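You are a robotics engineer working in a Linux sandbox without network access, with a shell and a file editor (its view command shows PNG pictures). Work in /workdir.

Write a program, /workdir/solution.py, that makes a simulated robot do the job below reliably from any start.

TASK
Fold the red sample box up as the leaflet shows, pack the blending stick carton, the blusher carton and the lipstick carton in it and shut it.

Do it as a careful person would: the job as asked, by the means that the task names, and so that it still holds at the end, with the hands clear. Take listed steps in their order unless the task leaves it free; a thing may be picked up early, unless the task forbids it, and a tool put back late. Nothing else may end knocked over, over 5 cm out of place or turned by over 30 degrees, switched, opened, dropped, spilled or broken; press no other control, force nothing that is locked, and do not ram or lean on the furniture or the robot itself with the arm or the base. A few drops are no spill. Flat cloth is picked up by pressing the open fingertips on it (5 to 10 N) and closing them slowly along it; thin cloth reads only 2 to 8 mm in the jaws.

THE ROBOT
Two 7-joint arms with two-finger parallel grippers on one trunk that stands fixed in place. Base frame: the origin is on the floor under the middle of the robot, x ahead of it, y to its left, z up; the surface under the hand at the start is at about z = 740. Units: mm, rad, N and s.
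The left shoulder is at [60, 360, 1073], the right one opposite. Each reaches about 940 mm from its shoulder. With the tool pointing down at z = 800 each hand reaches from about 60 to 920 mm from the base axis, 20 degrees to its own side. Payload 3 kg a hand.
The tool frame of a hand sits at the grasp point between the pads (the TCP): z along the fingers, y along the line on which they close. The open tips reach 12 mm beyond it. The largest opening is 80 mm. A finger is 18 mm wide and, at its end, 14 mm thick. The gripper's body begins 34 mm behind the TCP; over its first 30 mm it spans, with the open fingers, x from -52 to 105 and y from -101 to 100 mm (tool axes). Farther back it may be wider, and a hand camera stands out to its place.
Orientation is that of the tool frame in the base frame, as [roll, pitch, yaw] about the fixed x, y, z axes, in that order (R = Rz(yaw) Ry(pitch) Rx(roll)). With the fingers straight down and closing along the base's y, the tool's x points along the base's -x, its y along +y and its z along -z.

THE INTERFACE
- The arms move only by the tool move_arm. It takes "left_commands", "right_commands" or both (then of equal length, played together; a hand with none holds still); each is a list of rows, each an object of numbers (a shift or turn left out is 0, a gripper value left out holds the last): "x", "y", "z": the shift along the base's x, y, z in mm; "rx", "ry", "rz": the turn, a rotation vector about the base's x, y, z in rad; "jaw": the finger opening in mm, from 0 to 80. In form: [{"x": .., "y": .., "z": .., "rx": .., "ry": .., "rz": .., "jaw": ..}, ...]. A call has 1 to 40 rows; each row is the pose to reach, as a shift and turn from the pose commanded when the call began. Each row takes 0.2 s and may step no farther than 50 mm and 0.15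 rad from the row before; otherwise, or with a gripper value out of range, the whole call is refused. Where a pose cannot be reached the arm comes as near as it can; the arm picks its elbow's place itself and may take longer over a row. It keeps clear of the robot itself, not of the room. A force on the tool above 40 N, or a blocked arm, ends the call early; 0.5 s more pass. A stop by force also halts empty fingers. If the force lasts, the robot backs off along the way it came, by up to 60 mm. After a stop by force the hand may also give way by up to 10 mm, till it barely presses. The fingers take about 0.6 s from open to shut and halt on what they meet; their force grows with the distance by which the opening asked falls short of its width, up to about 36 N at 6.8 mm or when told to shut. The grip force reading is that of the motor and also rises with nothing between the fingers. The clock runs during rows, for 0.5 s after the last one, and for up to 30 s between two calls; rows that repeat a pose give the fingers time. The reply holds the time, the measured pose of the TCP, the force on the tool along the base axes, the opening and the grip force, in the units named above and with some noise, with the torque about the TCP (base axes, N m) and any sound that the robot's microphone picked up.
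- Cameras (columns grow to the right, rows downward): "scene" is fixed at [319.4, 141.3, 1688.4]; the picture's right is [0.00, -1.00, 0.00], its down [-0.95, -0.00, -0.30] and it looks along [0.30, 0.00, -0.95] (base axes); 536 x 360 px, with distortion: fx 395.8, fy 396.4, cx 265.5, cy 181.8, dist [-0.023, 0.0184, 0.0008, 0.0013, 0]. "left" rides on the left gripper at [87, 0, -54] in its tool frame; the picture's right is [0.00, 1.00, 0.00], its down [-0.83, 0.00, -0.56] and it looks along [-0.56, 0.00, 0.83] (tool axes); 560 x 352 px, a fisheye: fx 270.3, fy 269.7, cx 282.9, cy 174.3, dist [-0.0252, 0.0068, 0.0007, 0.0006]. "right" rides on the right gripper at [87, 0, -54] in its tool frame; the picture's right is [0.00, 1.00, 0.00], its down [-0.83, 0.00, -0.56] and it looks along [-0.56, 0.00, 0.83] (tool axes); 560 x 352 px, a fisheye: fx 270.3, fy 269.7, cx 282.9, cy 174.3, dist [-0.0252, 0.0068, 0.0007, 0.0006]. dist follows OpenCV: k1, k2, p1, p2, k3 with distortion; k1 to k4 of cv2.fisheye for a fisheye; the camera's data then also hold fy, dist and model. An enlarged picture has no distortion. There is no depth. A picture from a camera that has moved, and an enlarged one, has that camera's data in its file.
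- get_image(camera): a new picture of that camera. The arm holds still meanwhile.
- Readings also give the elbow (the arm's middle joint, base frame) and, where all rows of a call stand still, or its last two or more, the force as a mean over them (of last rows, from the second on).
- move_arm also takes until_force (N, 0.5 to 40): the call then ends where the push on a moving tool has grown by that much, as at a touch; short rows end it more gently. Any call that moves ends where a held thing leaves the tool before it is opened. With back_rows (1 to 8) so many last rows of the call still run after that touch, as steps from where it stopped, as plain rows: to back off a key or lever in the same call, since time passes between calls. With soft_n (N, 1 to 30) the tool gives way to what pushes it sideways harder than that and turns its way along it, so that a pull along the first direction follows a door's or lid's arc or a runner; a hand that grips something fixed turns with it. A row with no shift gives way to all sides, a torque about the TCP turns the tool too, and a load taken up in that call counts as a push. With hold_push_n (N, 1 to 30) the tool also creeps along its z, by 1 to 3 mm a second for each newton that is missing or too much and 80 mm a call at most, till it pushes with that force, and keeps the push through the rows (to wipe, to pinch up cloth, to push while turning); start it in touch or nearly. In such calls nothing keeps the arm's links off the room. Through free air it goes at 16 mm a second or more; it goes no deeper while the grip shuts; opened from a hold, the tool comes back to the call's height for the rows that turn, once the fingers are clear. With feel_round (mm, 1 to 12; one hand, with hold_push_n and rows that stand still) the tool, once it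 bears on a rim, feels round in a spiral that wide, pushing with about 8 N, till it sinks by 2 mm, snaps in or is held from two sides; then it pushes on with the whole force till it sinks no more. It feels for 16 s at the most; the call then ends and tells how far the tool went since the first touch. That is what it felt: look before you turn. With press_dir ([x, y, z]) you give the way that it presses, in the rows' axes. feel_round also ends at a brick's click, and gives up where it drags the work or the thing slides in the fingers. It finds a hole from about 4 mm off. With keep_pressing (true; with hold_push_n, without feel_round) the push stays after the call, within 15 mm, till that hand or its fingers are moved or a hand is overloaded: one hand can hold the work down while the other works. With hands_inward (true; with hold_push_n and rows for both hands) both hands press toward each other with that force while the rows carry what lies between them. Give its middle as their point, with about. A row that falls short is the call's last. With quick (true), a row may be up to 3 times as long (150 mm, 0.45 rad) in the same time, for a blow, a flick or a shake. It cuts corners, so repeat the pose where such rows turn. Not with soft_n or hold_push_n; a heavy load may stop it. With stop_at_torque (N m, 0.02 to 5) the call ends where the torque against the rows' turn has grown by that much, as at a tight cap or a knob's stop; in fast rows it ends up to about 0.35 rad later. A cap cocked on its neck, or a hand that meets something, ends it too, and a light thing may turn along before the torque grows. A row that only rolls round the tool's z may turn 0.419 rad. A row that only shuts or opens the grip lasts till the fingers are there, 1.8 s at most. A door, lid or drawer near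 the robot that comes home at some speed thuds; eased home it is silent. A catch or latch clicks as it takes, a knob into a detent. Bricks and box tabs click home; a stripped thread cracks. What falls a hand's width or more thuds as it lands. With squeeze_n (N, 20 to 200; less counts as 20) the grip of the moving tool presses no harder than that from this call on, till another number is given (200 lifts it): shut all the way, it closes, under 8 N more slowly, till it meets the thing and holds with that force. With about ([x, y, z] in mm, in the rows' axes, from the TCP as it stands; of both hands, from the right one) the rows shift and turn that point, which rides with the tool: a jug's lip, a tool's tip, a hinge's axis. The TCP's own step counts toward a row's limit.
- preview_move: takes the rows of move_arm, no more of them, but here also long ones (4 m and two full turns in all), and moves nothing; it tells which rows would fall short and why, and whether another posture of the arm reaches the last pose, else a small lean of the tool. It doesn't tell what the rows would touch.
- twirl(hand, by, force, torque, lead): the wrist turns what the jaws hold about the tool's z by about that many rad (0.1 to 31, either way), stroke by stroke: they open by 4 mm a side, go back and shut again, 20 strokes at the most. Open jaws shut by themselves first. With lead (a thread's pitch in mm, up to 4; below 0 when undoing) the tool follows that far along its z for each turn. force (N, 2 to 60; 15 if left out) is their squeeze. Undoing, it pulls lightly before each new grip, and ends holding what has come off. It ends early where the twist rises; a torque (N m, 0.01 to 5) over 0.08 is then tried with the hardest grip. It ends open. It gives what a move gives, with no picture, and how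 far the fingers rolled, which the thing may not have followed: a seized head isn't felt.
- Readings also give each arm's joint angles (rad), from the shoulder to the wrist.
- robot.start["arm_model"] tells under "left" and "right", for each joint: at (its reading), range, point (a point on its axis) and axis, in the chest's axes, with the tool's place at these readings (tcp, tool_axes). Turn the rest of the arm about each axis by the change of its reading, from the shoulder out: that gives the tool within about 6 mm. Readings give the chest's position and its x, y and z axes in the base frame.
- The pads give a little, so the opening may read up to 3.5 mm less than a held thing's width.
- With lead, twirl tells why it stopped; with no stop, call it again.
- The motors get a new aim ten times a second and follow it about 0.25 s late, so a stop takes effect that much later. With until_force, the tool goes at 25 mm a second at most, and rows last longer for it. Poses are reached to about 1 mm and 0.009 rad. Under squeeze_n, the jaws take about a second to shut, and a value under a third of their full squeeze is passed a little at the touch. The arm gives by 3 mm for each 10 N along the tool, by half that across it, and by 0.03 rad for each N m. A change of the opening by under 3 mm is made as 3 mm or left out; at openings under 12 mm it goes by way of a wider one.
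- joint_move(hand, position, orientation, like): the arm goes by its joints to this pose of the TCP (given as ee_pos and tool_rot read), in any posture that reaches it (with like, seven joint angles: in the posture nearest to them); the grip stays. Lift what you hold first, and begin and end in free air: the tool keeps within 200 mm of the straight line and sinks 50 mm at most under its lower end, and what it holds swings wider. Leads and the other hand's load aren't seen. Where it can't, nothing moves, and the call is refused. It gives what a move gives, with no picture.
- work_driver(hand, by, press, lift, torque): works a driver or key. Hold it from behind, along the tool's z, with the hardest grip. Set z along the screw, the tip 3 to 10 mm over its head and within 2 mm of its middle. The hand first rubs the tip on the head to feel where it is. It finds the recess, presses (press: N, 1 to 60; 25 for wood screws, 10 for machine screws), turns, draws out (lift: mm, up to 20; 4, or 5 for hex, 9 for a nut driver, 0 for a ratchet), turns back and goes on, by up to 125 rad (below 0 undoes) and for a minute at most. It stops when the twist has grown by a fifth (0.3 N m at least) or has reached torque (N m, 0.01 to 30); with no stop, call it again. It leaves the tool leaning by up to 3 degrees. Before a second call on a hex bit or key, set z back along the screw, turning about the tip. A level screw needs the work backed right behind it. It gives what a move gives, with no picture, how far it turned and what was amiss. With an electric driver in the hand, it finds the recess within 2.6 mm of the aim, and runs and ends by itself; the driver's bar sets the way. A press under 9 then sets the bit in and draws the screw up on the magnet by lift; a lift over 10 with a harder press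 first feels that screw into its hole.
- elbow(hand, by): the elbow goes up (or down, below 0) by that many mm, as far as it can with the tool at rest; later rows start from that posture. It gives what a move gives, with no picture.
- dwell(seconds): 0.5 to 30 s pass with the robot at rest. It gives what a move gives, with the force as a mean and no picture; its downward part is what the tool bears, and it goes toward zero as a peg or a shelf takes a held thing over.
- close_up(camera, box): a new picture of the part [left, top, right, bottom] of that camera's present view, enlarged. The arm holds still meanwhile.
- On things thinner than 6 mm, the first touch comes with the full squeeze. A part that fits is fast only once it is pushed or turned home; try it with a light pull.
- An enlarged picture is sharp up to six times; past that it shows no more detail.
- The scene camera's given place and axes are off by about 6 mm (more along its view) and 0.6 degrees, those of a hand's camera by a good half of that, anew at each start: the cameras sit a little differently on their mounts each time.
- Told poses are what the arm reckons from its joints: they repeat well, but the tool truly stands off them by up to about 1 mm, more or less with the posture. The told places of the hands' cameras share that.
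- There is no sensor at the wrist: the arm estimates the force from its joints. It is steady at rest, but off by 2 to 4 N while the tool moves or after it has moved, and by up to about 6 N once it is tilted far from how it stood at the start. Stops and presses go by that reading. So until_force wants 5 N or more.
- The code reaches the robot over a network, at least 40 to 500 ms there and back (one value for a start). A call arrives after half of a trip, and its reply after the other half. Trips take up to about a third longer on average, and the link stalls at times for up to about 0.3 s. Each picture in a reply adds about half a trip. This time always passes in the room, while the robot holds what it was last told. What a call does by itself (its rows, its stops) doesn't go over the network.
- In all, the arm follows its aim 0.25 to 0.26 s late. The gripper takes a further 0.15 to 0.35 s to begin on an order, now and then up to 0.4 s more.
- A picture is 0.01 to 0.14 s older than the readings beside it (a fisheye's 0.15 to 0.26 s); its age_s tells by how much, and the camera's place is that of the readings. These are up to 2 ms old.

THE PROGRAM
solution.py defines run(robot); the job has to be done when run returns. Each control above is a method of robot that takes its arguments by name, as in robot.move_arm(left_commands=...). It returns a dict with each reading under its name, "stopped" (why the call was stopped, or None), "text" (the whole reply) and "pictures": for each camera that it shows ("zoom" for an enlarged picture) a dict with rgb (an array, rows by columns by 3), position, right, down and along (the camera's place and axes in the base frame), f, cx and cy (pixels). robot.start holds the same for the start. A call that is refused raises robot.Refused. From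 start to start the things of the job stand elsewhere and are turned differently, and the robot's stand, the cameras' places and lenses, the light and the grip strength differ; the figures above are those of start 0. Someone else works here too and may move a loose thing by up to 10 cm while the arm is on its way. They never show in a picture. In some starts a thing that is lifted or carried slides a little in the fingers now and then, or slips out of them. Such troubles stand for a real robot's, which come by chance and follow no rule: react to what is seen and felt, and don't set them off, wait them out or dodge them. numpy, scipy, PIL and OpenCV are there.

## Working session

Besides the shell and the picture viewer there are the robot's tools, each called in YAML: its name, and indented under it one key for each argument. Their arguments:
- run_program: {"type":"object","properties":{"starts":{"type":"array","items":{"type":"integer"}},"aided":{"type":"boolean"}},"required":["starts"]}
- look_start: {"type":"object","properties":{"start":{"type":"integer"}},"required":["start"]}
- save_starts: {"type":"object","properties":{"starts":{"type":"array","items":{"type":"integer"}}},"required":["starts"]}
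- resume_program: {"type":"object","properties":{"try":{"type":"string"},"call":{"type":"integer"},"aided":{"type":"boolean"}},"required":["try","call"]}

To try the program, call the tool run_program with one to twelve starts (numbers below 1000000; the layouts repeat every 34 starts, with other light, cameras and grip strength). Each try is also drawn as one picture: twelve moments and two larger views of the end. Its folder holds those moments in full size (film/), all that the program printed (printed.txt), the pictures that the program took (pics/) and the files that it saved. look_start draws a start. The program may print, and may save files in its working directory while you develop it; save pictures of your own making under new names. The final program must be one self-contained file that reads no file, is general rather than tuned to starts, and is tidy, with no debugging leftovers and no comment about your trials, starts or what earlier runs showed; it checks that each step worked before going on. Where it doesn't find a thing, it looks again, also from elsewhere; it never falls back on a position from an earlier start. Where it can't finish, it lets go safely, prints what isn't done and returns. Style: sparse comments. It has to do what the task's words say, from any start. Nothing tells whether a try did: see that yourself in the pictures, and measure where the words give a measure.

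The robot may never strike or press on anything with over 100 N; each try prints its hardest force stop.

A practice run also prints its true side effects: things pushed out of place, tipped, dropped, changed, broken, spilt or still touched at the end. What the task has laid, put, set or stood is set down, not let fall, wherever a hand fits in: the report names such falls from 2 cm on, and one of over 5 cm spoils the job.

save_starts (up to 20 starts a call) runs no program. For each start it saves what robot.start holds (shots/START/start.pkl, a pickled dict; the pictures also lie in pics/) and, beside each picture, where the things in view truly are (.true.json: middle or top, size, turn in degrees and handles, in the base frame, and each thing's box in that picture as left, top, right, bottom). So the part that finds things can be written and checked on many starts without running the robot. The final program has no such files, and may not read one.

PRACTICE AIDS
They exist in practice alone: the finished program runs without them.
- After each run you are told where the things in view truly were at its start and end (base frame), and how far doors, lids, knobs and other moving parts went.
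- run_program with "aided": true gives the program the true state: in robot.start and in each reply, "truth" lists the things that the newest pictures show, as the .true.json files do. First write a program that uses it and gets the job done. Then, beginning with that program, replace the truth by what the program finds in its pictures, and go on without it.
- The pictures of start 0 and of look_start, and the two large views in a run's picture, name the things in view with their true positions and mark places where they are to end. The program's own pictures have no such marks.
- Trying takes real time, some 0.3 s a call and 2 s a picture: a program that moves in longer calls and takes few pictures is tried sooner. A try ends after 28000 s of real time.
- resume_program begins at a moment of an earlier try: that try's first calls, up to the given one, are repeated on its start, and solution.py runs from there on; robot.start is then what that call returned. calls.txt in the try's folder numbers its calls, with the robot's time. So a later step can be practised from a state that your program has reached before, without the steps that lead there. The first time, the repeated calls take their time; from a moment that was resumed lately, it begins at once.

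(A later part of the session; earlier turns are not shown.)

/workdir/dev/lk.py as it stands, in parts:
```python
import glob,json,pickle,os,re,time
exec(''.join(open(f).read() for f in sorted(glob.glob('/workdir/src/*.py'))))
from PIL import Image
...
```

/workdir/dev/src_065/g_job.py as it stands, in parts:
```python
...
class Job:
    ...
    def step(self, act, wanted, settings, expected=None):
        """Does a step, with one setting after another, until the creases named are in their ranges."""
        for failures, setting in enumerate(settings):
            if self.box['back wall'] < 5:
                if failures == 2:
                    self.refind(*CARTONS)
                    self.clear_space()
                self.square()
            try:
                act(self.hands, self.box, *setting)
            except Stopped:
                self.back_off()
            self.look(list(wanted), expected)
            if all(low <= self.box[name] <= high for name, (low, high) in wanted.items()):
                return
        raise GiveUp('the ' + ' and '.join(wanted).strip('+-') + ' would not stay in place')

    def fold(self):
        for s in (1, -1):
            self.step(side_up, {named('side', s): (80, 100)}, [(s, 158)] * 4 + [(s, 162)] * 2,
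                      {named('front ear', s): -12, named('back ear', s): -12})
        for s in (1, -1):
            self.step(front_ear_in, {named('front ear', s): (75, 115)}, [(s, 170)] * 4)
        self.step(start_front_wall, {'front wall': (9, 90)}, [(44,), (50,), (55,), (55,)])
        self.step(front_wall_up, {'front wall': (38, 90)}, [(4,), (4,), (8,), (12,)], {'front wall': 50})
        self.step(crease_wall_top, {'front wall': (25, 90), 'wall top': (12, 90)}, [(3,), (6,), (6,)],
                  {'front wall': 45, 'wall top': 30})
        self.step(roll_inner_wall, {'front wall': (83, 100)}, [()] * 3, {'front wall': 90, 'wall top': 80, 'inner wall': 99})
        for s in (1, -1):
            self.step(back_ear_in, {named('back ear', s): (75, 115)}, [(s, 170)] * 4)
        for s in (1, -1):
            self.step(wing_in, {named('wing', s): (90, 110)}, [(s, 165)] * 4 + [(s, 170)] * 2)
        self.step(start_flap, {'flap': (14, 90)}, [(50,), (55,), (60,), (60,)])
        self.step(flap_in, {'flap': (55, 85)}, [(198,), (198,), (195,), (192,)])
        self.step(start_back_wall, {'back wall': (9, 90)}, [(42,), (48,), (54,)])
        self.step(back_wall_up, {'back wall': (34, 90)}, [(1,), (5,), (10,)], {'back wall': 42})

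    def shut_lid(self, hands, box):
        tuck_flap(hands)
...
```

```bash
cd /workdir && rm -f dev/extra.py && python3 - <<'E'
def sub(p,a,b):
    p='/workdir/src/'+p; t=open(p).read(); assert t.count(a)==1,(p,a); open(p,'w').write(t.replace(a,b))
sub('g_job.py',"if self.box['back wall'] < 5:","if self.box['back wall'] < 12:")
sub('g_job.py','''    def fold(self):
''','''    def raise_back_wall(self):
        self.step(start_back_wall, {'back wall': (12, 90)}, [(42,), (48,), (54,)])
        self.step(back_wall_up, {'back wall': (34, 90)}, [(1,), (5,), (10,)], {'back wall': 42})

    def fold(self):
''')
sub('g_job.py','''        for s in (1, -1):
            self.step(wing_in''','''        self.raise_back_wall()
        self.step(lay_lid_back, {'back wall': (-5, 12)}, [(3,), (10,), (20,)], {'back wall': 8})
        for s in (1, -1):
            self.step(wing_in''')
sub('g_job.py','''        self.step(start_back_wall, {'back wall': (9, 90)}, [(42,), (48,), (54,)])
        self.step(back_wall_up, {'back wall': (34, 90)}, [(1,), (5,), (10,)], {'back wall': 42})

    def shut_lid''','''        self.raise_back_wall()

    def shut_lid''')
E
dev/build.sh
cat dev/sum.py
```

```text
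#!/usr/bin/env python3
# dev/sum.py PREFIX: one line a try: repeated steps, oddities, spontaneous moves of things
import sys,glob,json,re,numpy as np,collections
for d in sorted(glob.glob(f'runs/{sys.argv[1]}_*'),key=lambda d:int(d.split('start')[1])):
    if not glob.glob(d+'/hook.txt'): print(d,'no hook'); continue
    L=open(d+'/hook.txt').read().split('\n'); steps=collections.Counter(l.split()[1] for l in L if re.match(r'\d+ \w+ q',l))
    norm={'side_up':2,'front_ear_in':2,'back_ear_in':2,'wing_in':2,'pack':3}
    odd=[f'{k}x{v}' for k,v in steps.items() if v>norm.get(k,1)]
    odd+=[l.strip()[:70] for l in L if re.search('STOP|REFUSED|FAILED|refind|False|TUCKED|JUMP|CARTON|MOVED|q0.[0-8]',l)][:8]
    odd+=['click@'+l.split()[2].split(':')[0][:5]+str(l.count('click')) for l in L if 'click' in l]
    odd+=[l.strip()[:70] for l in L if l.startswith('  T') and 'click' not in l][:3]
    print(d[5:],'|',L[-2][:70] if len(L)>1 else '','|',' ; '.join(odd))
```

run_program:
  starts: [13,30,44,23,31,5]
  aided: true

```text
start 13: the program ran to its end; ended at 1196 s after 775 calls; force stops 0; side effects: none; picture: runs/067_start13/film.png
truly, at the start (base frame, mm): red sample box middle [695.0, -40.0, 741.0], turned 56.0 degrees; blending stick carton middle [689.0, 195.0, 750.0], turned -35.0 degrees; red sample box inside top [693.0, -39.0, 743.0], turned 56.0 degrees; blusher carton middle [760.0, -243.0, 749.0], turned -130.0 degrees; lipstick carton middle [639.0, -346.0, 751.0], turned -36.0 degrees; gold applicator head middle [657.0, 294.0, 762.0], turned -78.0 degrees; red sample box right lid wing middle [625.0, 131.0, 741.0], turned to 0.0 degrees (shut 90.0, open 0.0); gold applicator head middle [655.0, 359.0, 762.0], turned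 -91.0 degrees; red sample box lid flap middle [513.0, 84.0, 741.0], turned to 0.0 degrees (shut 90.0, open 0.0); gold applicator head middle [738.0, 297.0, 762.0], turned -96.0 degrees; red sample box right back ear middle [694.0, 97.0, 741.0], turned to 0.0 degrees (shut 90.0, open 0.0); red sample box lid middle [570.0, 45.0, 741.0], turned to -0.0 degrees (shut 90.0, open 0.0); gold applicator head middle [742.0, 359.0, 762.0], turned -100.0 degrees; red sample box left front ear middle [698.0, -178.0, 741.0], turned to -0.0 degrees (shut 90.0, open 0.0); red sample box back wall middle [630.0, 4.0, 741.0], turned to -0.0 degrees (shut 90.0, open 0.0); red sample box left side middle [631.0, -133.0, 741.0], turned to 0.0 degrees (shut 90.0, open 0.0)
truly, at the end (base frame, mm): red sample box middle [583.0, -135.0, 741.0], turned -3.0 degrees; red sample box inside top [583.0, -133.0, 743.0], turned -3.0 degrees; red sample box wall top middle [580.0, -188.0, 785.0], turned to 79.7 degrees (shut 90.0, open 0.0); red sample box lid flap middle [581.0, -180.0, 766.0], turned to 85.9 degrees (shut 90.0, open 0.0); red sample box front wall middle [580.0, -192.0, 763.0], turned to 89.4 degrees (shut 90.0, open 0.0); red sample box inner wall middle [580.0, -185.0, 765.0], turned to 99.2 degrees (shut 90.0, open 0.0); red sample box lid middle [584.0, -128.0, 784.0], turned to 93.6 degrees (shut 90.0, open 0.0); red sample box left side middle [492.0, -129.0, 763.0], turned to 89.4 degrees (shut 90.0, open 0.0); red sample box right side middle [675.0, -140.0, 763.0], turned to 89.4 degrees (shut 90.0, open 0.0); red sample box back wall middle [587.0, -77.0, 763.0], turned to 87.1 degrees (shut 90.0, open 0.0); gold applicator head middle [657.0, 294.0, 762.0], turned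 -78.0 degrees; gold applicator head middle [738.0, 297.0, 762.0], turned -96.0 degrees; gold applicator head middle [655.0, 359.0, 762.0], turned -91.0 degrees; gold applicator head middle [742.0, 359.0, 762.0], turned -100.0 degrees; red cap middle [615.0, 454.0, 752.0], turned 0.0 degrees
truly, parts that move: red sample box right lid wing turns from 90 (shut) to 0 (open) degrees: 0 at the start, 0 to 157.3 on the way, 93.1 at the end; red sample box lid flap turns from 90 (shut) to 0 (open) degrees: 0 at the start, 0 to 110.5 on the way, 85.9 at the end; red sample box right back ear turns from 90 (shut) to 0 (open) degrees: 0 at the start, -25.1 to 155.2 on the way, 89.3 at the end; red sample box lid turns from 90 (shut) to 0 (open) degrees: -0 at the start, -3.2 to 93.6 on the way, 93.6 at the end; red sample box left front ear turns from 90 (shut) to 0 (open) degrees: -0 at the start, -24.1 to 155.5 on the way, 89.5 at the end; red sample box back wall turns from 90 (shut) to 0 (open) degrees: -0 at the start, -0.5 to 90.6 on the way, 87.1 at the end; red sample box left side turns from 90 (shut) to 0 (open) degrees: 0 at the start, -0.2 to 144.6 on the way, 89.4 at the end; red sample box left back ear turns from 90 (shut) to 0 (open) degrees: 0 at the start, -24.1 to 159 on the way, 89.3 at the end

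start 30: the program ran to its end; ended at 1108 s after 702 calls; force stops 0; side effects: none; picture: runs/067_start30/film.png
truly, at the start (base frame, mm): red sample box middle [597.0, -58.0, 741.0], turned -93.0 degrees; blending stick carton middle [604.0, 255.0, 750.0], turned -19.0 degrees; red sample box inside top [599.0, -58.0, 743.0], turned -93.0 degrees; blusher carton middle [673.0, -306.0, 749.0], turned -168.0 degrees; lipstick carton middle [579.0, -345.0, 751.0], turned 42.0 degrees; red sample box left front ear middle [523.0, 59.0, 741.0], turned to -0.0 degrees (shut 90.0, open 0.0); red sample box left side middle [603.0, 55.0, 741.0], turned to 0.0 degrees (shut 90.0, open 0.0); gold applicator head middle [607.0, 344.0, 762.0], turned -78.0 degrees; red sample box right front ear middle [511.0, -167.0, 741.0], turned to -0.0 degrees (shut 90.0, open 0.0); red sample box left back ear middle [680.0, 51.0, 741.0], turned to 0.0 degrees (shut 90.0, open 0.0); red sample box right side middle [592.0, -171.0, 741.0], turned to 0.0 degrees (shut 90.0, open 0.0); gold applicator head middle [688.0, 347.0, 762.0], turned -96.0 degrees; gold applicator head middle [605.0, 408.0, 762.0], turned -91.0 degrees; red sample box front wall middle [519.0, -54.0, 741.0], turned to -0.0 degrees (shut 90.0, open 0.0); red sample box wall top middle [494.0, -53.0, 741.0], turned to -0.0 degrees (shut 90.0, open 0.0); red sample box left lid wing middle [756.0, 36.0, 741.0], turned to 0.0 degrees (shut 90.0, open 0.0)
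truly, at the end (base frame, mm): red sample box middle [534.0, -89.0, 741.0], turned -2.0 degrees; red sample box inside top [534.0, -87.0, 743.0], turned -2.0 degrees; red sample box wall top middle [532.0, -142.0, 785.0], turned to 80.2 degrees (shut 90.0, open 0.0); red sample box lid flap middle [532.0, -134.0, 766.0], turned to 86.0 degrees (shut 90.0, open 0.0); red sample box front wall middle [532.0, -146.0, 763.0], turned to 89.4 degrees (shut 90.0, open 0.0); red sample box inner wall middle [532.0, -138.0, 765.0], turned to 98.7 degrees (shut 90.0, open 0.0); red sample box lid middle [534.0, -82.0, 784.0], turned to 93.5 degrees (shut 90.0, open 0.0); red sample box left side middle [442.0, -85.0, 763.0], turned to 89.4 degrees (shut 90.0, open 0.0); red sample box right side middle [626.0, -92.0, 763.0], turned to 89.4 degrees (shut 90.0, open 0.0); red sample box back wall middle [536.0, -31.0, 763.0], turned to 87.1 degrees (shut 90.0, open 0.0); gold applicator head middle [607.0, 344.0, 762.0], turned -78.0 degrees; gold applicator head middle [688.0, 347.0, 762.0], turned -96.0 degrees; gold applicator head middle [605.0, 408.0, 762.0], turned -91.0 degrees; gold applicator head middle [692.0, 409.0, 762.0], turned -100.0 degrees
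truly, parts that move: red sample box left front ear turns from 90 (shut) to 0 (open) degrees: -0 at the start, -30.2 to 156.7 on the way, 89.5 at the end; red sample box left side turns from 90 (shut) to 0 (open) degrees: 0 at the start, -1.2 to 147.1 on the way, 89.4 at the end; red sample box right front ear turns from 90 (shut) to 0 (open) degrees: -0 at the start, -27.3 to 157.3 on the way, 89.5 at the end; red sample box left back ear turns from 90 (shut) to 0 (open) degrees: 0 at the start, -30.1 to 155.6 on the way, 89.3 at the end; red sample box right side turns from 90 (shut) to 0 (open) degrees: 0 at the start, 0 to 145.8 on the way, 89.4 at the end; red sample box front wall turns from 90 (shut) to 0 (open) degrees: -0 at the start, -0.1 to 90.7 on the way, 89.4 at the end; red sample box wall top turns from 90 (shut) to 0 (open) degrees: -0 at the start, -0 to 98.7 on the way, 80.2 at the end; red sample box left lid wing turns from 90 (shut) to 0 (open) degrees: 0 at the start, -0.5 to 157.1 on the way, 93.2 at the end

start 44: the program ran to its end; ended at 1166 s after 724 calls; force stops 0; side effects: none; picture: runs/067_start44/film.png
truly, at the start (base frame, mm): red sample box middle [688.0, 20.0, 741.0], turned 124.0 degrees; blending stick carton middle [636.0, 349.0, 750.0], turned -146.0 degrees; red sample box inside top [687.0, 19.0, 743.0], turned 124.0 degrees; blusher carton middle [510.0, -227.0, 749.0], turned -81.0 degrees; lipstick carton middle [641.0, -235.0, 751.0], turned -162.0 degrees; red sample box right front ear middle [693.0, 159.0, 741.0], turned to -0.0 degrees (shut 90.0, open 0.0); red sample box left lid wing middle [617.0, -150.0, 741.0], turned to 0.0 degrees (shut 90.0, open 0.0); red sample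 box right side middle [626.0, 114.0, 741.0], turned to 0.0 degrees (shut 90.0, open 0.0); red sample box right back ear middle [561.0, 71.0, 741.0], turned to 0.0 degrees (shut 90.0, open 0.0); red sample box left back ear middle [686.0, -117.0, 741.0], turned to 0.0 degrees (shut 90.0, open 0.0); red sample box lid flap middle [505.0, -101.0, 741.0], turned to 0.0 degrees (shut 90.0, open 0.0); gold applicator head middle [607.0, 444.0, 762.0], turned -78.0 degrees; red sample box lid middle [562.0, -63.0, 741.0], turned to -0.0 degrees (shut 90.0, open 0.0); gold applicator head middle [688.0, 447.0, 762.0], turned -96.0 degrees; red sample box front wall middle [753.0, 63.0, 741.0], turned to -0.0 degrees (shut 90.0, open 0.0); red sample box wall top middle [774.0, 77.0, 741.0], turned to -0.0 degrees (shut 90.0, open 0.0)
truly, at the end (base frame, mm): red sample box middle [533.0, -73.0, 741.0], turned -3.0 degrees; red sample box inside top [533.0, -71.0, 743.0], turned -3.0 degrees; red sample box wall top middle [530.0, -126.0, 785.0], turned to 81.9 degrees (shut 90.0, open 0.0); red sample box lid flap middle [531.0, -118.0, 766.0], turned to 85.9 degrees (shut 90.0, open 0.0); red sample box front wall middle [530.0, -129.0, 763.0], turned to 89.4 degrees (shut 90.0, open 0.0); red sample box inner wall middle [530.0, -122.0, 764.0], turned to 97.1 degrees (shut 90.0, open 0.0); red sample box lid middle [534.0, -66.0, 784.0], turned to 93.6 degrees (shut 90.0, open 0.0); red sample box left side middle [442.0, -67.0, 763.0], turned to 89.4 degrees (shut 90.0, open 0.0); red sample box right side middle [625.0, -78.0, 763.0], turned to 89.4 degrees (shut 90.0, open 0.0); red sample box back wall middle [537.0, -15.0, 763.0], turned to 87.1 degrees (shut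 90.0, open 0.0); gold applicator head middle [607.0, 444.0, 762.0], turned -78.0 degrees; gold applicator head middle [688.0, 447.0, 762.0], turned -96.0 degrees; gold applicator head middle [605.0, 508.0, 762.0], turned -91.0 degrees
truly, parts that move: red sample box right front ear turns from 90 (shut) to 0 (open) degrees: -0 at the start, -27.2 to 159.1 on the way, 89.7 at the end; red sample box left lid wing turns from 90 (shut) to 0 (open) degrees: 0 at the start, 0 to 162.7 on the way, 96.6 at the end; red sample box right side turns from 90 (shut) to 0 (open) degrees: 0 at the start, 0 to 145.8 on the way, 89.4 at the end; red sample box right back ear turns from 90 (shut) to 0 (open) degrees: 0 at the start, -27.2 to 155.6 on the way, 90.1 at the end; red sample box left back ear turns from 90 (shut) to 0 (open) degrees: 0 at the start, -34.4 to 156.3 on the way, 89.3 at the end; red sample box lid flap turns from 90 (shut) to 0 (open) degrees: 0 at the start, 0 to 109.7 on the way, 85.9 at the end; red sample box lid turns from 90 (shut) to 0 (open) degrees: -0 at the start, -3.2 to 93.6 on the way, 93.6 at the end; red sample box front wall turns from 90 (shut) to 0 (open) degrees: -0 at the start, -0 to 91.3 on the way, 89.4 at the end

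start 23: the program ran to its end; ended at 1331 s after 752 calls; force stops 0; side effects: none; picture: runs/067_start23/film.png
truly, at the start (base frame, mm): red sample box middle [665.0, 64.0, 741.0], turned 105.0 degrees; blending stick carton middle [639.0, 273.0, 750.0], turned -24.0 degrees; red sample box inside top [663.0, 63.0, 743.0], turned 105.0 degrees; blusher carton middle [596.0, -298.0, 749.0], turned -131.0 degrees; lipstick carton middle [867.0, -182.0, 751.0], turned 155.0 degrees; red sample box right back ear middle [560.0, 152.0, 741.0], turned to 0.0 degrees (shut 90.0, open 0.0); red sample box right lid wing middle [489.0, 122.0, 741.0], turned to 0.0 degrees (shut 90.0, open 0.0); red sample box right side middle [635.0, 173.0, 741.0], turned to 0.0 degrees (shut 90.0, open 0.0); red sample box back wall middle [589.0, 43.0, 741.0], turned to -0.0 degrees (shut 90.0, open 0.0); red sample box lid middle [519.0, 23.0, 741.0], turned to -0.0 degrees (shut 90.0, open 0.0); red sample box right front ear middle [712.0, 194.0, 741.0], turned to -0.0 degrees (shut 90.0, open 0.0); gold applicator head middle [657.0, 344.0, 762.0], turned -78.0 degrees; red sample box lid flap middle [453.0, 5.0, 741.0], turned to -0.0 degrees (shut 90.0, open 0.0); red sample box front wall middle [740.0, 84.0, 741.0], turned to -0.0 degrees (shut 90.0, open 0.0); gold applicator head middle [655.0, 409.0, 762.0], turned -91.0 degrees; red sample box wall top middle [764.0, 91.0, 741.0], turned to -0.0 degrees (shut 90.0, open 0.0)
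truly, at the end (base frame, mm): red sample box inside top [582.0, -83.0, 743.0], turned -3.0 degrees; red sample box wall top middle [579.0, -138.0, 785.0], turned to 80.2 degrees (shut 90.0, open 0.0); red sample box lid flap middle [580.0, -130.0, 766.0], turned to 86.1 degrees (shut 90.0, open 0.0); red sample box front wall middle [579.0, -142.0, 763.0], turned to 89.4 degrees (shut 90.0, open 0.0); red sample box inner wall middle [580.0, -135.0, 765.0], turned to 98.7 degrees (shut 90.0, open 0.0); red sample box lid middle [582.0, -78.0, 784.0], turned to 93.4 degrees (shut 90.0, open 0.0); red sample box left side middle [490.0, -81.0, 763.0], turned to 89.4 degrees (shut 90.0, open 0.0); red sample box right side middle [674.0, -89.0, 763.0], turned to 89.4 degrees (shut 90.0, open 0.0); red sample box back wall middle [585.0, -27.0, 763.0], turned to 87.1 degrees (shut 90.0, open 0.0); gold applicator head middle [657.0, 344.0, 762.0], turned -78.0 degrees; gold applicator head middle [738.0, 347.0, 762.0], turned -96.0 degrees; gold applicator head middle [655.0, 409.0, 762.0], turned -91.0 degrees; gold applicator head middle [742.0, 409.0, 762.0], turned -100.0 degrees; red cap middle [615.0, 504.0, 752.0], turned 0.0 degrees
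truly, parts that move: red sample box right back ear turns from 90 (shut) to 0 (open) degrees: 0 at the start, -22.2 to 156 on the way, 89.9 at the end; red sample box right lid wing turns from 90 (shut) to 0 (open) degrees: 0 at the start, 0 to 159.8 on the way, 94.9 at the end; red sample box right side turns from 90 (shut) to 0 (open) degrees: 0 at the start, 0 to 144 on the way, 89.4 at the end; red sample box back wall turns from 90 (shut) to 0 (open) degrees: -0 at the start, -0.3 to 90.6 on the way, 87.1 at the end; red sample box lid turns from 90 (shut) to 0 (open) degrees: -0 at the start, -3.3 to 93.4 on the way, 93.4 at the end; red sample box right front ear turns from 90 (shut) to 0 (open) degrees: -0 at the start, -22.2 to 157.4 on the way, 89.5 at the end; red sample box lid flap turns from 90 (shut) to 0 (open) degrees: -0 at the start, -0 to 109.2 on the way, 86.1 at the end; red sample box front wall turns from 90 (shut) to 0 (open) degrees: -0 at the start, -0 to 90.7 on the way, 89.4 at the end

start 31: the program ran to its end; ended at 1423 s after 736 calls; force stops 0; side effects: none; picture: runs/067_start31/film.png
truly, at the start (base frame, mm): red sample box middle [619.0, 35.0, 741.0], turned 118.0 degrees; blending stick carton middle [421.0, 293.0, 750.0], turned -84.0 degrees; red sample box inside top [618.0, 35.0, 743.0], turned 118.0 degrees; blusher carton middle [467.0, -283.0, 749.0], turned 7.0 degrees; lipstick carton middle [644.0, -215.0, 751.0], turned -168.0 degrees; red sample box right front ear middle [637.0, 173.0, 741.0], turned to -0.0 degrees (shut 90.0, open 0.0); red sample box right side middle [566.0, 135.0, 741.0], turned to 0.0 degrees (shut 90.0, open 0.0); red sample box front wall middle [689.0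, 72.0, 741.0], turned to -0.0 degrees (shut 90.0, open 0.0); red sample box wall top middle [711.0, 84.0, 741.0], turned to -0.0 degrees (shut 90.0, open 0.0); red sample box left lid wing middle [532.0, -127.0, 741.0], turned to 0.0 degrees (shut 90.0, open 0.0); red sample box inner wall middle [732.0, 95.0, 741.0], turned to 0.0 degrees (shut 90.0, open 0.0); red sample box right back ear middle [498.0, 99.0, 741.0], turned to 0.0 degrees (shut 90.0, open 0.0); red sample box left back ear middle [604.0, -101.0, 741.0], turned to 0.0 degrees (shut 90.0, open 0.0); gold applicator head middle [588.0, 397.0, 762.0], turned -96.0 degrees; red sample box back wall middle [550.0, -1.0, 741.0], turned to -0.0 degrees (shut 90.0, open 0.0); gold applicator head middle [507.0, 394.0, 762.0], turned -78.0 degrees
truly, at the end (base frame, mm): red sample box middle [427.0, -70.0, 741.0], turned -4.0 degrees; red sample box inside top [427.0, -68.0, 743.0], turned -4.0 degrees; red sample box wall top middle [423.0, -123.0, 785.0], turned to 80.1 degrees (shut 90.0, open 0.0); red sample box front wall middle [423.0, -127.0, 763.0], turned to 89.4 degrees (shut 90.0, open 0.0); red sample box inner wall middle [423.0, -119.0, 765.0], turned to 98.8 degrees (shut 90.0, open 0.0); red sample box lid flap middle [423.0, -115.0, 765.0], turned to 85.6 degrees (shut 90.0, open 0.0); red sample box lid middle [427.0, -63.0, 784.0], turned to 93.9 degrees (shut 90.0, open 0.0); red sample box left side middle [335.0, -63.0, 763.0], turned to 89.5 degrees (shut 90.0, open 0.0); red sample box right side middle [518.0, -77.0, 763.0], turned to 89.5 degrees (shut 90.0, open 0.0); red sample box back wall middle [431.0, -12.0, 763.0], turned to 87.1 degrees (shut 90.0, open 0.0); gold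 applicator head middle [507.0, 394.0, 762.0], turned -78.0 degrees; gold applicator head middle [588.0, 397.0, 762.0], turned -96.0 degrees; gold applicator head middle [505.0, 458.0, 762.0], turned -91.0 degrees; gold applicator head middle [592.0, 459.0, 762.0], turned -100.0 degrees
truly, parts that move: red sample box right front ear turns from 90 (shut) to 0 (open) degrees: -0 at the start, -25.6 to 156.8 on the way, 89.5 at the end; red sample box right side turns from 90 (shut) to 0 (open) degrees: 0 at the start, 0 to 145.2 on the way, 89.5 at the end; red sample box front wall turns from 90 (shut) to 0 (open) degrees: -0 at the start, -0.1 to 91 on the way, 89.4 at the end; red sample box wall top turns from 90 (shut) to 0 (open) degrees: -0 at the start, -0 to 98.6 on the way, 80.1 at the end; red sample box left lid wing turns from 90 (shut) to 0 (open) degrees: 0 at the start, 0 to 162.1 on the way, 96.3 at the end; red sample box inner wall turns from 90 (shut) to 0 (open) degrees: 0 at the start, 0 to 109 on the way, 98.8 at the end; red sample box right back ear turns from 90 (shut) to 0 (open) degrees: 0 at the start, -25.5 to 155.4 on the way, 89.3 at the end; red sample box left back ear turns from 90 (shut) to 0 (open) degrees: 0 at the start, -27.9 to 156.7 on the way, 89.3 at the end

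start 5: the program ran to its end; ended at 1270 s after 752 calls; force stops 0; side effects: none; picture: runs/067_start5/film.png
truly, at the start (base frame, mm): red sample box middle [621.0, 69.0, 741.0], turned -149.0 degrees; blending stick carton middle [596.0, 351.0, 750.0], turned 177.0 degrees; red sample box inside top [622.0, 68.0, 743.0], turned -149.0 degrees; blusher carton middle [444.0, -51.0, 749.0], turned -142.0 degrees; lipstick carton middle [496.0, -175.0, 751.0], turned -148.0 degrees; red sample box right back ear middle [564.0, -55.0, 741.0], turned to 0.0 degrees (shut 90.0, open 0.0); red sample box right lid wing middle [612.0, -115.0, 741.0], turned to 0.0 degrees (shut 90.0, open 0.0); red sample box right side middle [524.0, 11.0, 741.0], turned to 0.0 degrees (shut 90.0, open 0.0); red sample box back wall middle [661.0, 2.0, 741.0], turned to -0.0 degrees (shut 90.0, open 0.0); red sample box lid middle [699.0, -61.0, 741.0], turned to -0.0 degrees (shut 90.0, open 0.0); red sample box inner wall middle [556.0, 179.0, 741.0], turned to 0.0 degrees (shut 90.0, open 0.0); red sample box right front ear middle [483.0, 80.0, 741.0], turned to -0.0 degrees (shut 90.0, open 0.0); red sample box wall top middle [568.0, 158.0, 741.0], turned to -0.0 degrees (shut 90.0, open 0.0); red sample box front wall middle [581.0, 136.0, 741.0], turned to -0.0 degrees (shut 90.0, open 0.0); red sample box lid flap middle [734.0, -120.0, 741.0], turned to 0.0 degrees (shut 90.0, open 0.0); red sample box left front ear middle [677.0, 196.0, 741.0], turned to -0.0 degrees (shut 90.0, open 0.0)
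truly, at the end (base frame, mm): red sample box inside top [477.0, -70.0, 743.0], turned -3.0 degrees; red sample box wall top middle [474.0, -125.0, 785.0], turned to 79.9 degrees (shut 90.0, open 0.0); red sample box lid flap middle [475.0, -117.0, 766.0], turned to 86.0 degrees (shut 90.0, open 0.0); red sample box front wall middle [474.0, -128.0, 763.0], turned to 89.4 degrees (shut 90.0, open 0.0); red sample box inner wall middle [474.0, -121.0, 765.0], turned to 99.0 degrees (shut 90.0, open 0.0); red sample box lid middle [477.0, -65.0, 784.0], turned to 93.5 degrees (shut 90.0, open 0.0); red sample box left side middle [385.0, -67.0, 763.0], turned to 89.4 degrees (shut 90.0, open 0.0); red sample box right side middle [568.0, -76.0, 763.0], turned to 89.4 degrees (shut 90.0, open 0.0); red sample box back wall middle [480.0, -14.0, 763.0], turned to 87.1 degrees (shut 90.0, open 0.0); gold applicator head middle [557.0, 494.0, 762.0], turned -78.0 degrees
truly, parts that move: red sample box right back ear turns from 90 (shut) to 0 (open) degrees: 0 at the start, -27.3 to 155.2 on the way, 90.1 at the end; red sample box right lid wing turns from 90 (shut) to 0 (open) degrees: 0 at the start, 0 to 161.3 on the way, 95.7 at the end; red sample box right side turns from 90 (shut) to 0 (open) degrees: 0 at the start, 0 to 145.8 on the way, 89.4 at the end; red sample box back wall turns from 90 (shut) to 0 (open) degrees: -0 at the start, -0.6 to 90.6 on the way, 87.1 at the end; red sample box lid turns from 90 (shut) to 0 (open) degrees: -0 at the start, -3.2 to 93.5 on the way, 93.5 at the end; red sample box inner wall turns from 90 (shut) to 0 (open) degrees: 0 at the start, 0 to 108.7 on the way, 99 at the end; red sample box right front ear turns from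 90 (shut) to 0 (open) degrees: -0 at the start, -27.3 to 156.4 on the way, 89.5 at the end; red sample box wall top turns from 90 (shut) to 0 (open) degrees: -0 at the start, -0 to 98.8 on the way, 79.9 at the end
```

```bash
cd /workdir && python3 dev/sum.py 067; ls runs | tail -20; wc -l src/*.py
```

```text
067_start5 | 752 shut_lid q0.99 (-4,-6,357) wt=71/80 bw=88/87 l=88/94 | squarex8 ; start_back_wallx2 ; back_wall_upx2 ; 139 square q0.99 (-28,-2,334) JUMP23 ; CARTON 702 fill blendin d18 q0.85 ; CARTON 702 fill blusher d12 q0.66 ; click@roll_2
067_start13 | 775 shut_lid q0.98 (0,-8,-4) wt=73/80 bw=88 l=87/94 | squarex7 ; start_back_wallx2 ; back_wall_upx2 ; flap_inx2 ; 123 square q0.99 (29,-6,17) JUMP26 ; CARTON 725 fill blendin d20 q0.84 ; click@roll_2
067_start23 | 752 shut_lid q0.99 (-1,-10,-363) wt=73/80 bw=90/87 l=86/93 lf=57/86 | squarex8 ; start_back_wallx2 ; back_wall_upx2 ; 123 square q1.00 (22,-5,-335) JUMP17 ; CARTON 702 fill blendin d17 q0.91 ; click@roll_2
067_start30 | 702 shut_lid q0.99 (2,-9,358) wt=73/80 bw=90 l=86/94 lf=57/86 | squarex5 ; start_back_wallx2 ; back_wall_upx2 ; CARTON 652 fill blendin d17 q0.91 ; click@roll_2
067_start31 | 735 shut_lid q0.99 (-3,-4,-364) wt=72/80 bw=89 l=87/94 | squarex7 ; start_back_wallx2 ; back_wall_upx2 ; REFUSED sweep_ear:805 it found no way there; nothing moved ; CARTON 685 fill blendin d20 q0.87 ; CARTON 685 fill blusher d12 q0.72 ; click@roll_2
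067_start44 | 724 shut_lid q0.99 (2,-6,-364) wt=72/82 bw=90/87 l=86/94 lf=57/86 | squarex6 ; start_back_wallx2 ; back_wall_upx2 ; CARTON 674 fill blendin d18 q0.87 ; CARTON 674 fill blusher d12 q0.70 ; click@roll_2
061_start3424
062_start16
062_start20
062_start33
062_start3424
063_start33
064_start16
064_start31
064_start33
064_start3424
065_start16
065_start43
065_start50
066_start3424
067_start13
067_start23
067_start30
067_start31
067_start44
067_start5
   66 src/a_base.py
   60 src/b_view.py
  220 src/c_box.py
  213 src/d_table.py
  158 src/e_hands.py
  353 src/f_fold.py
  398 src/g_job.py
 1468 total
```

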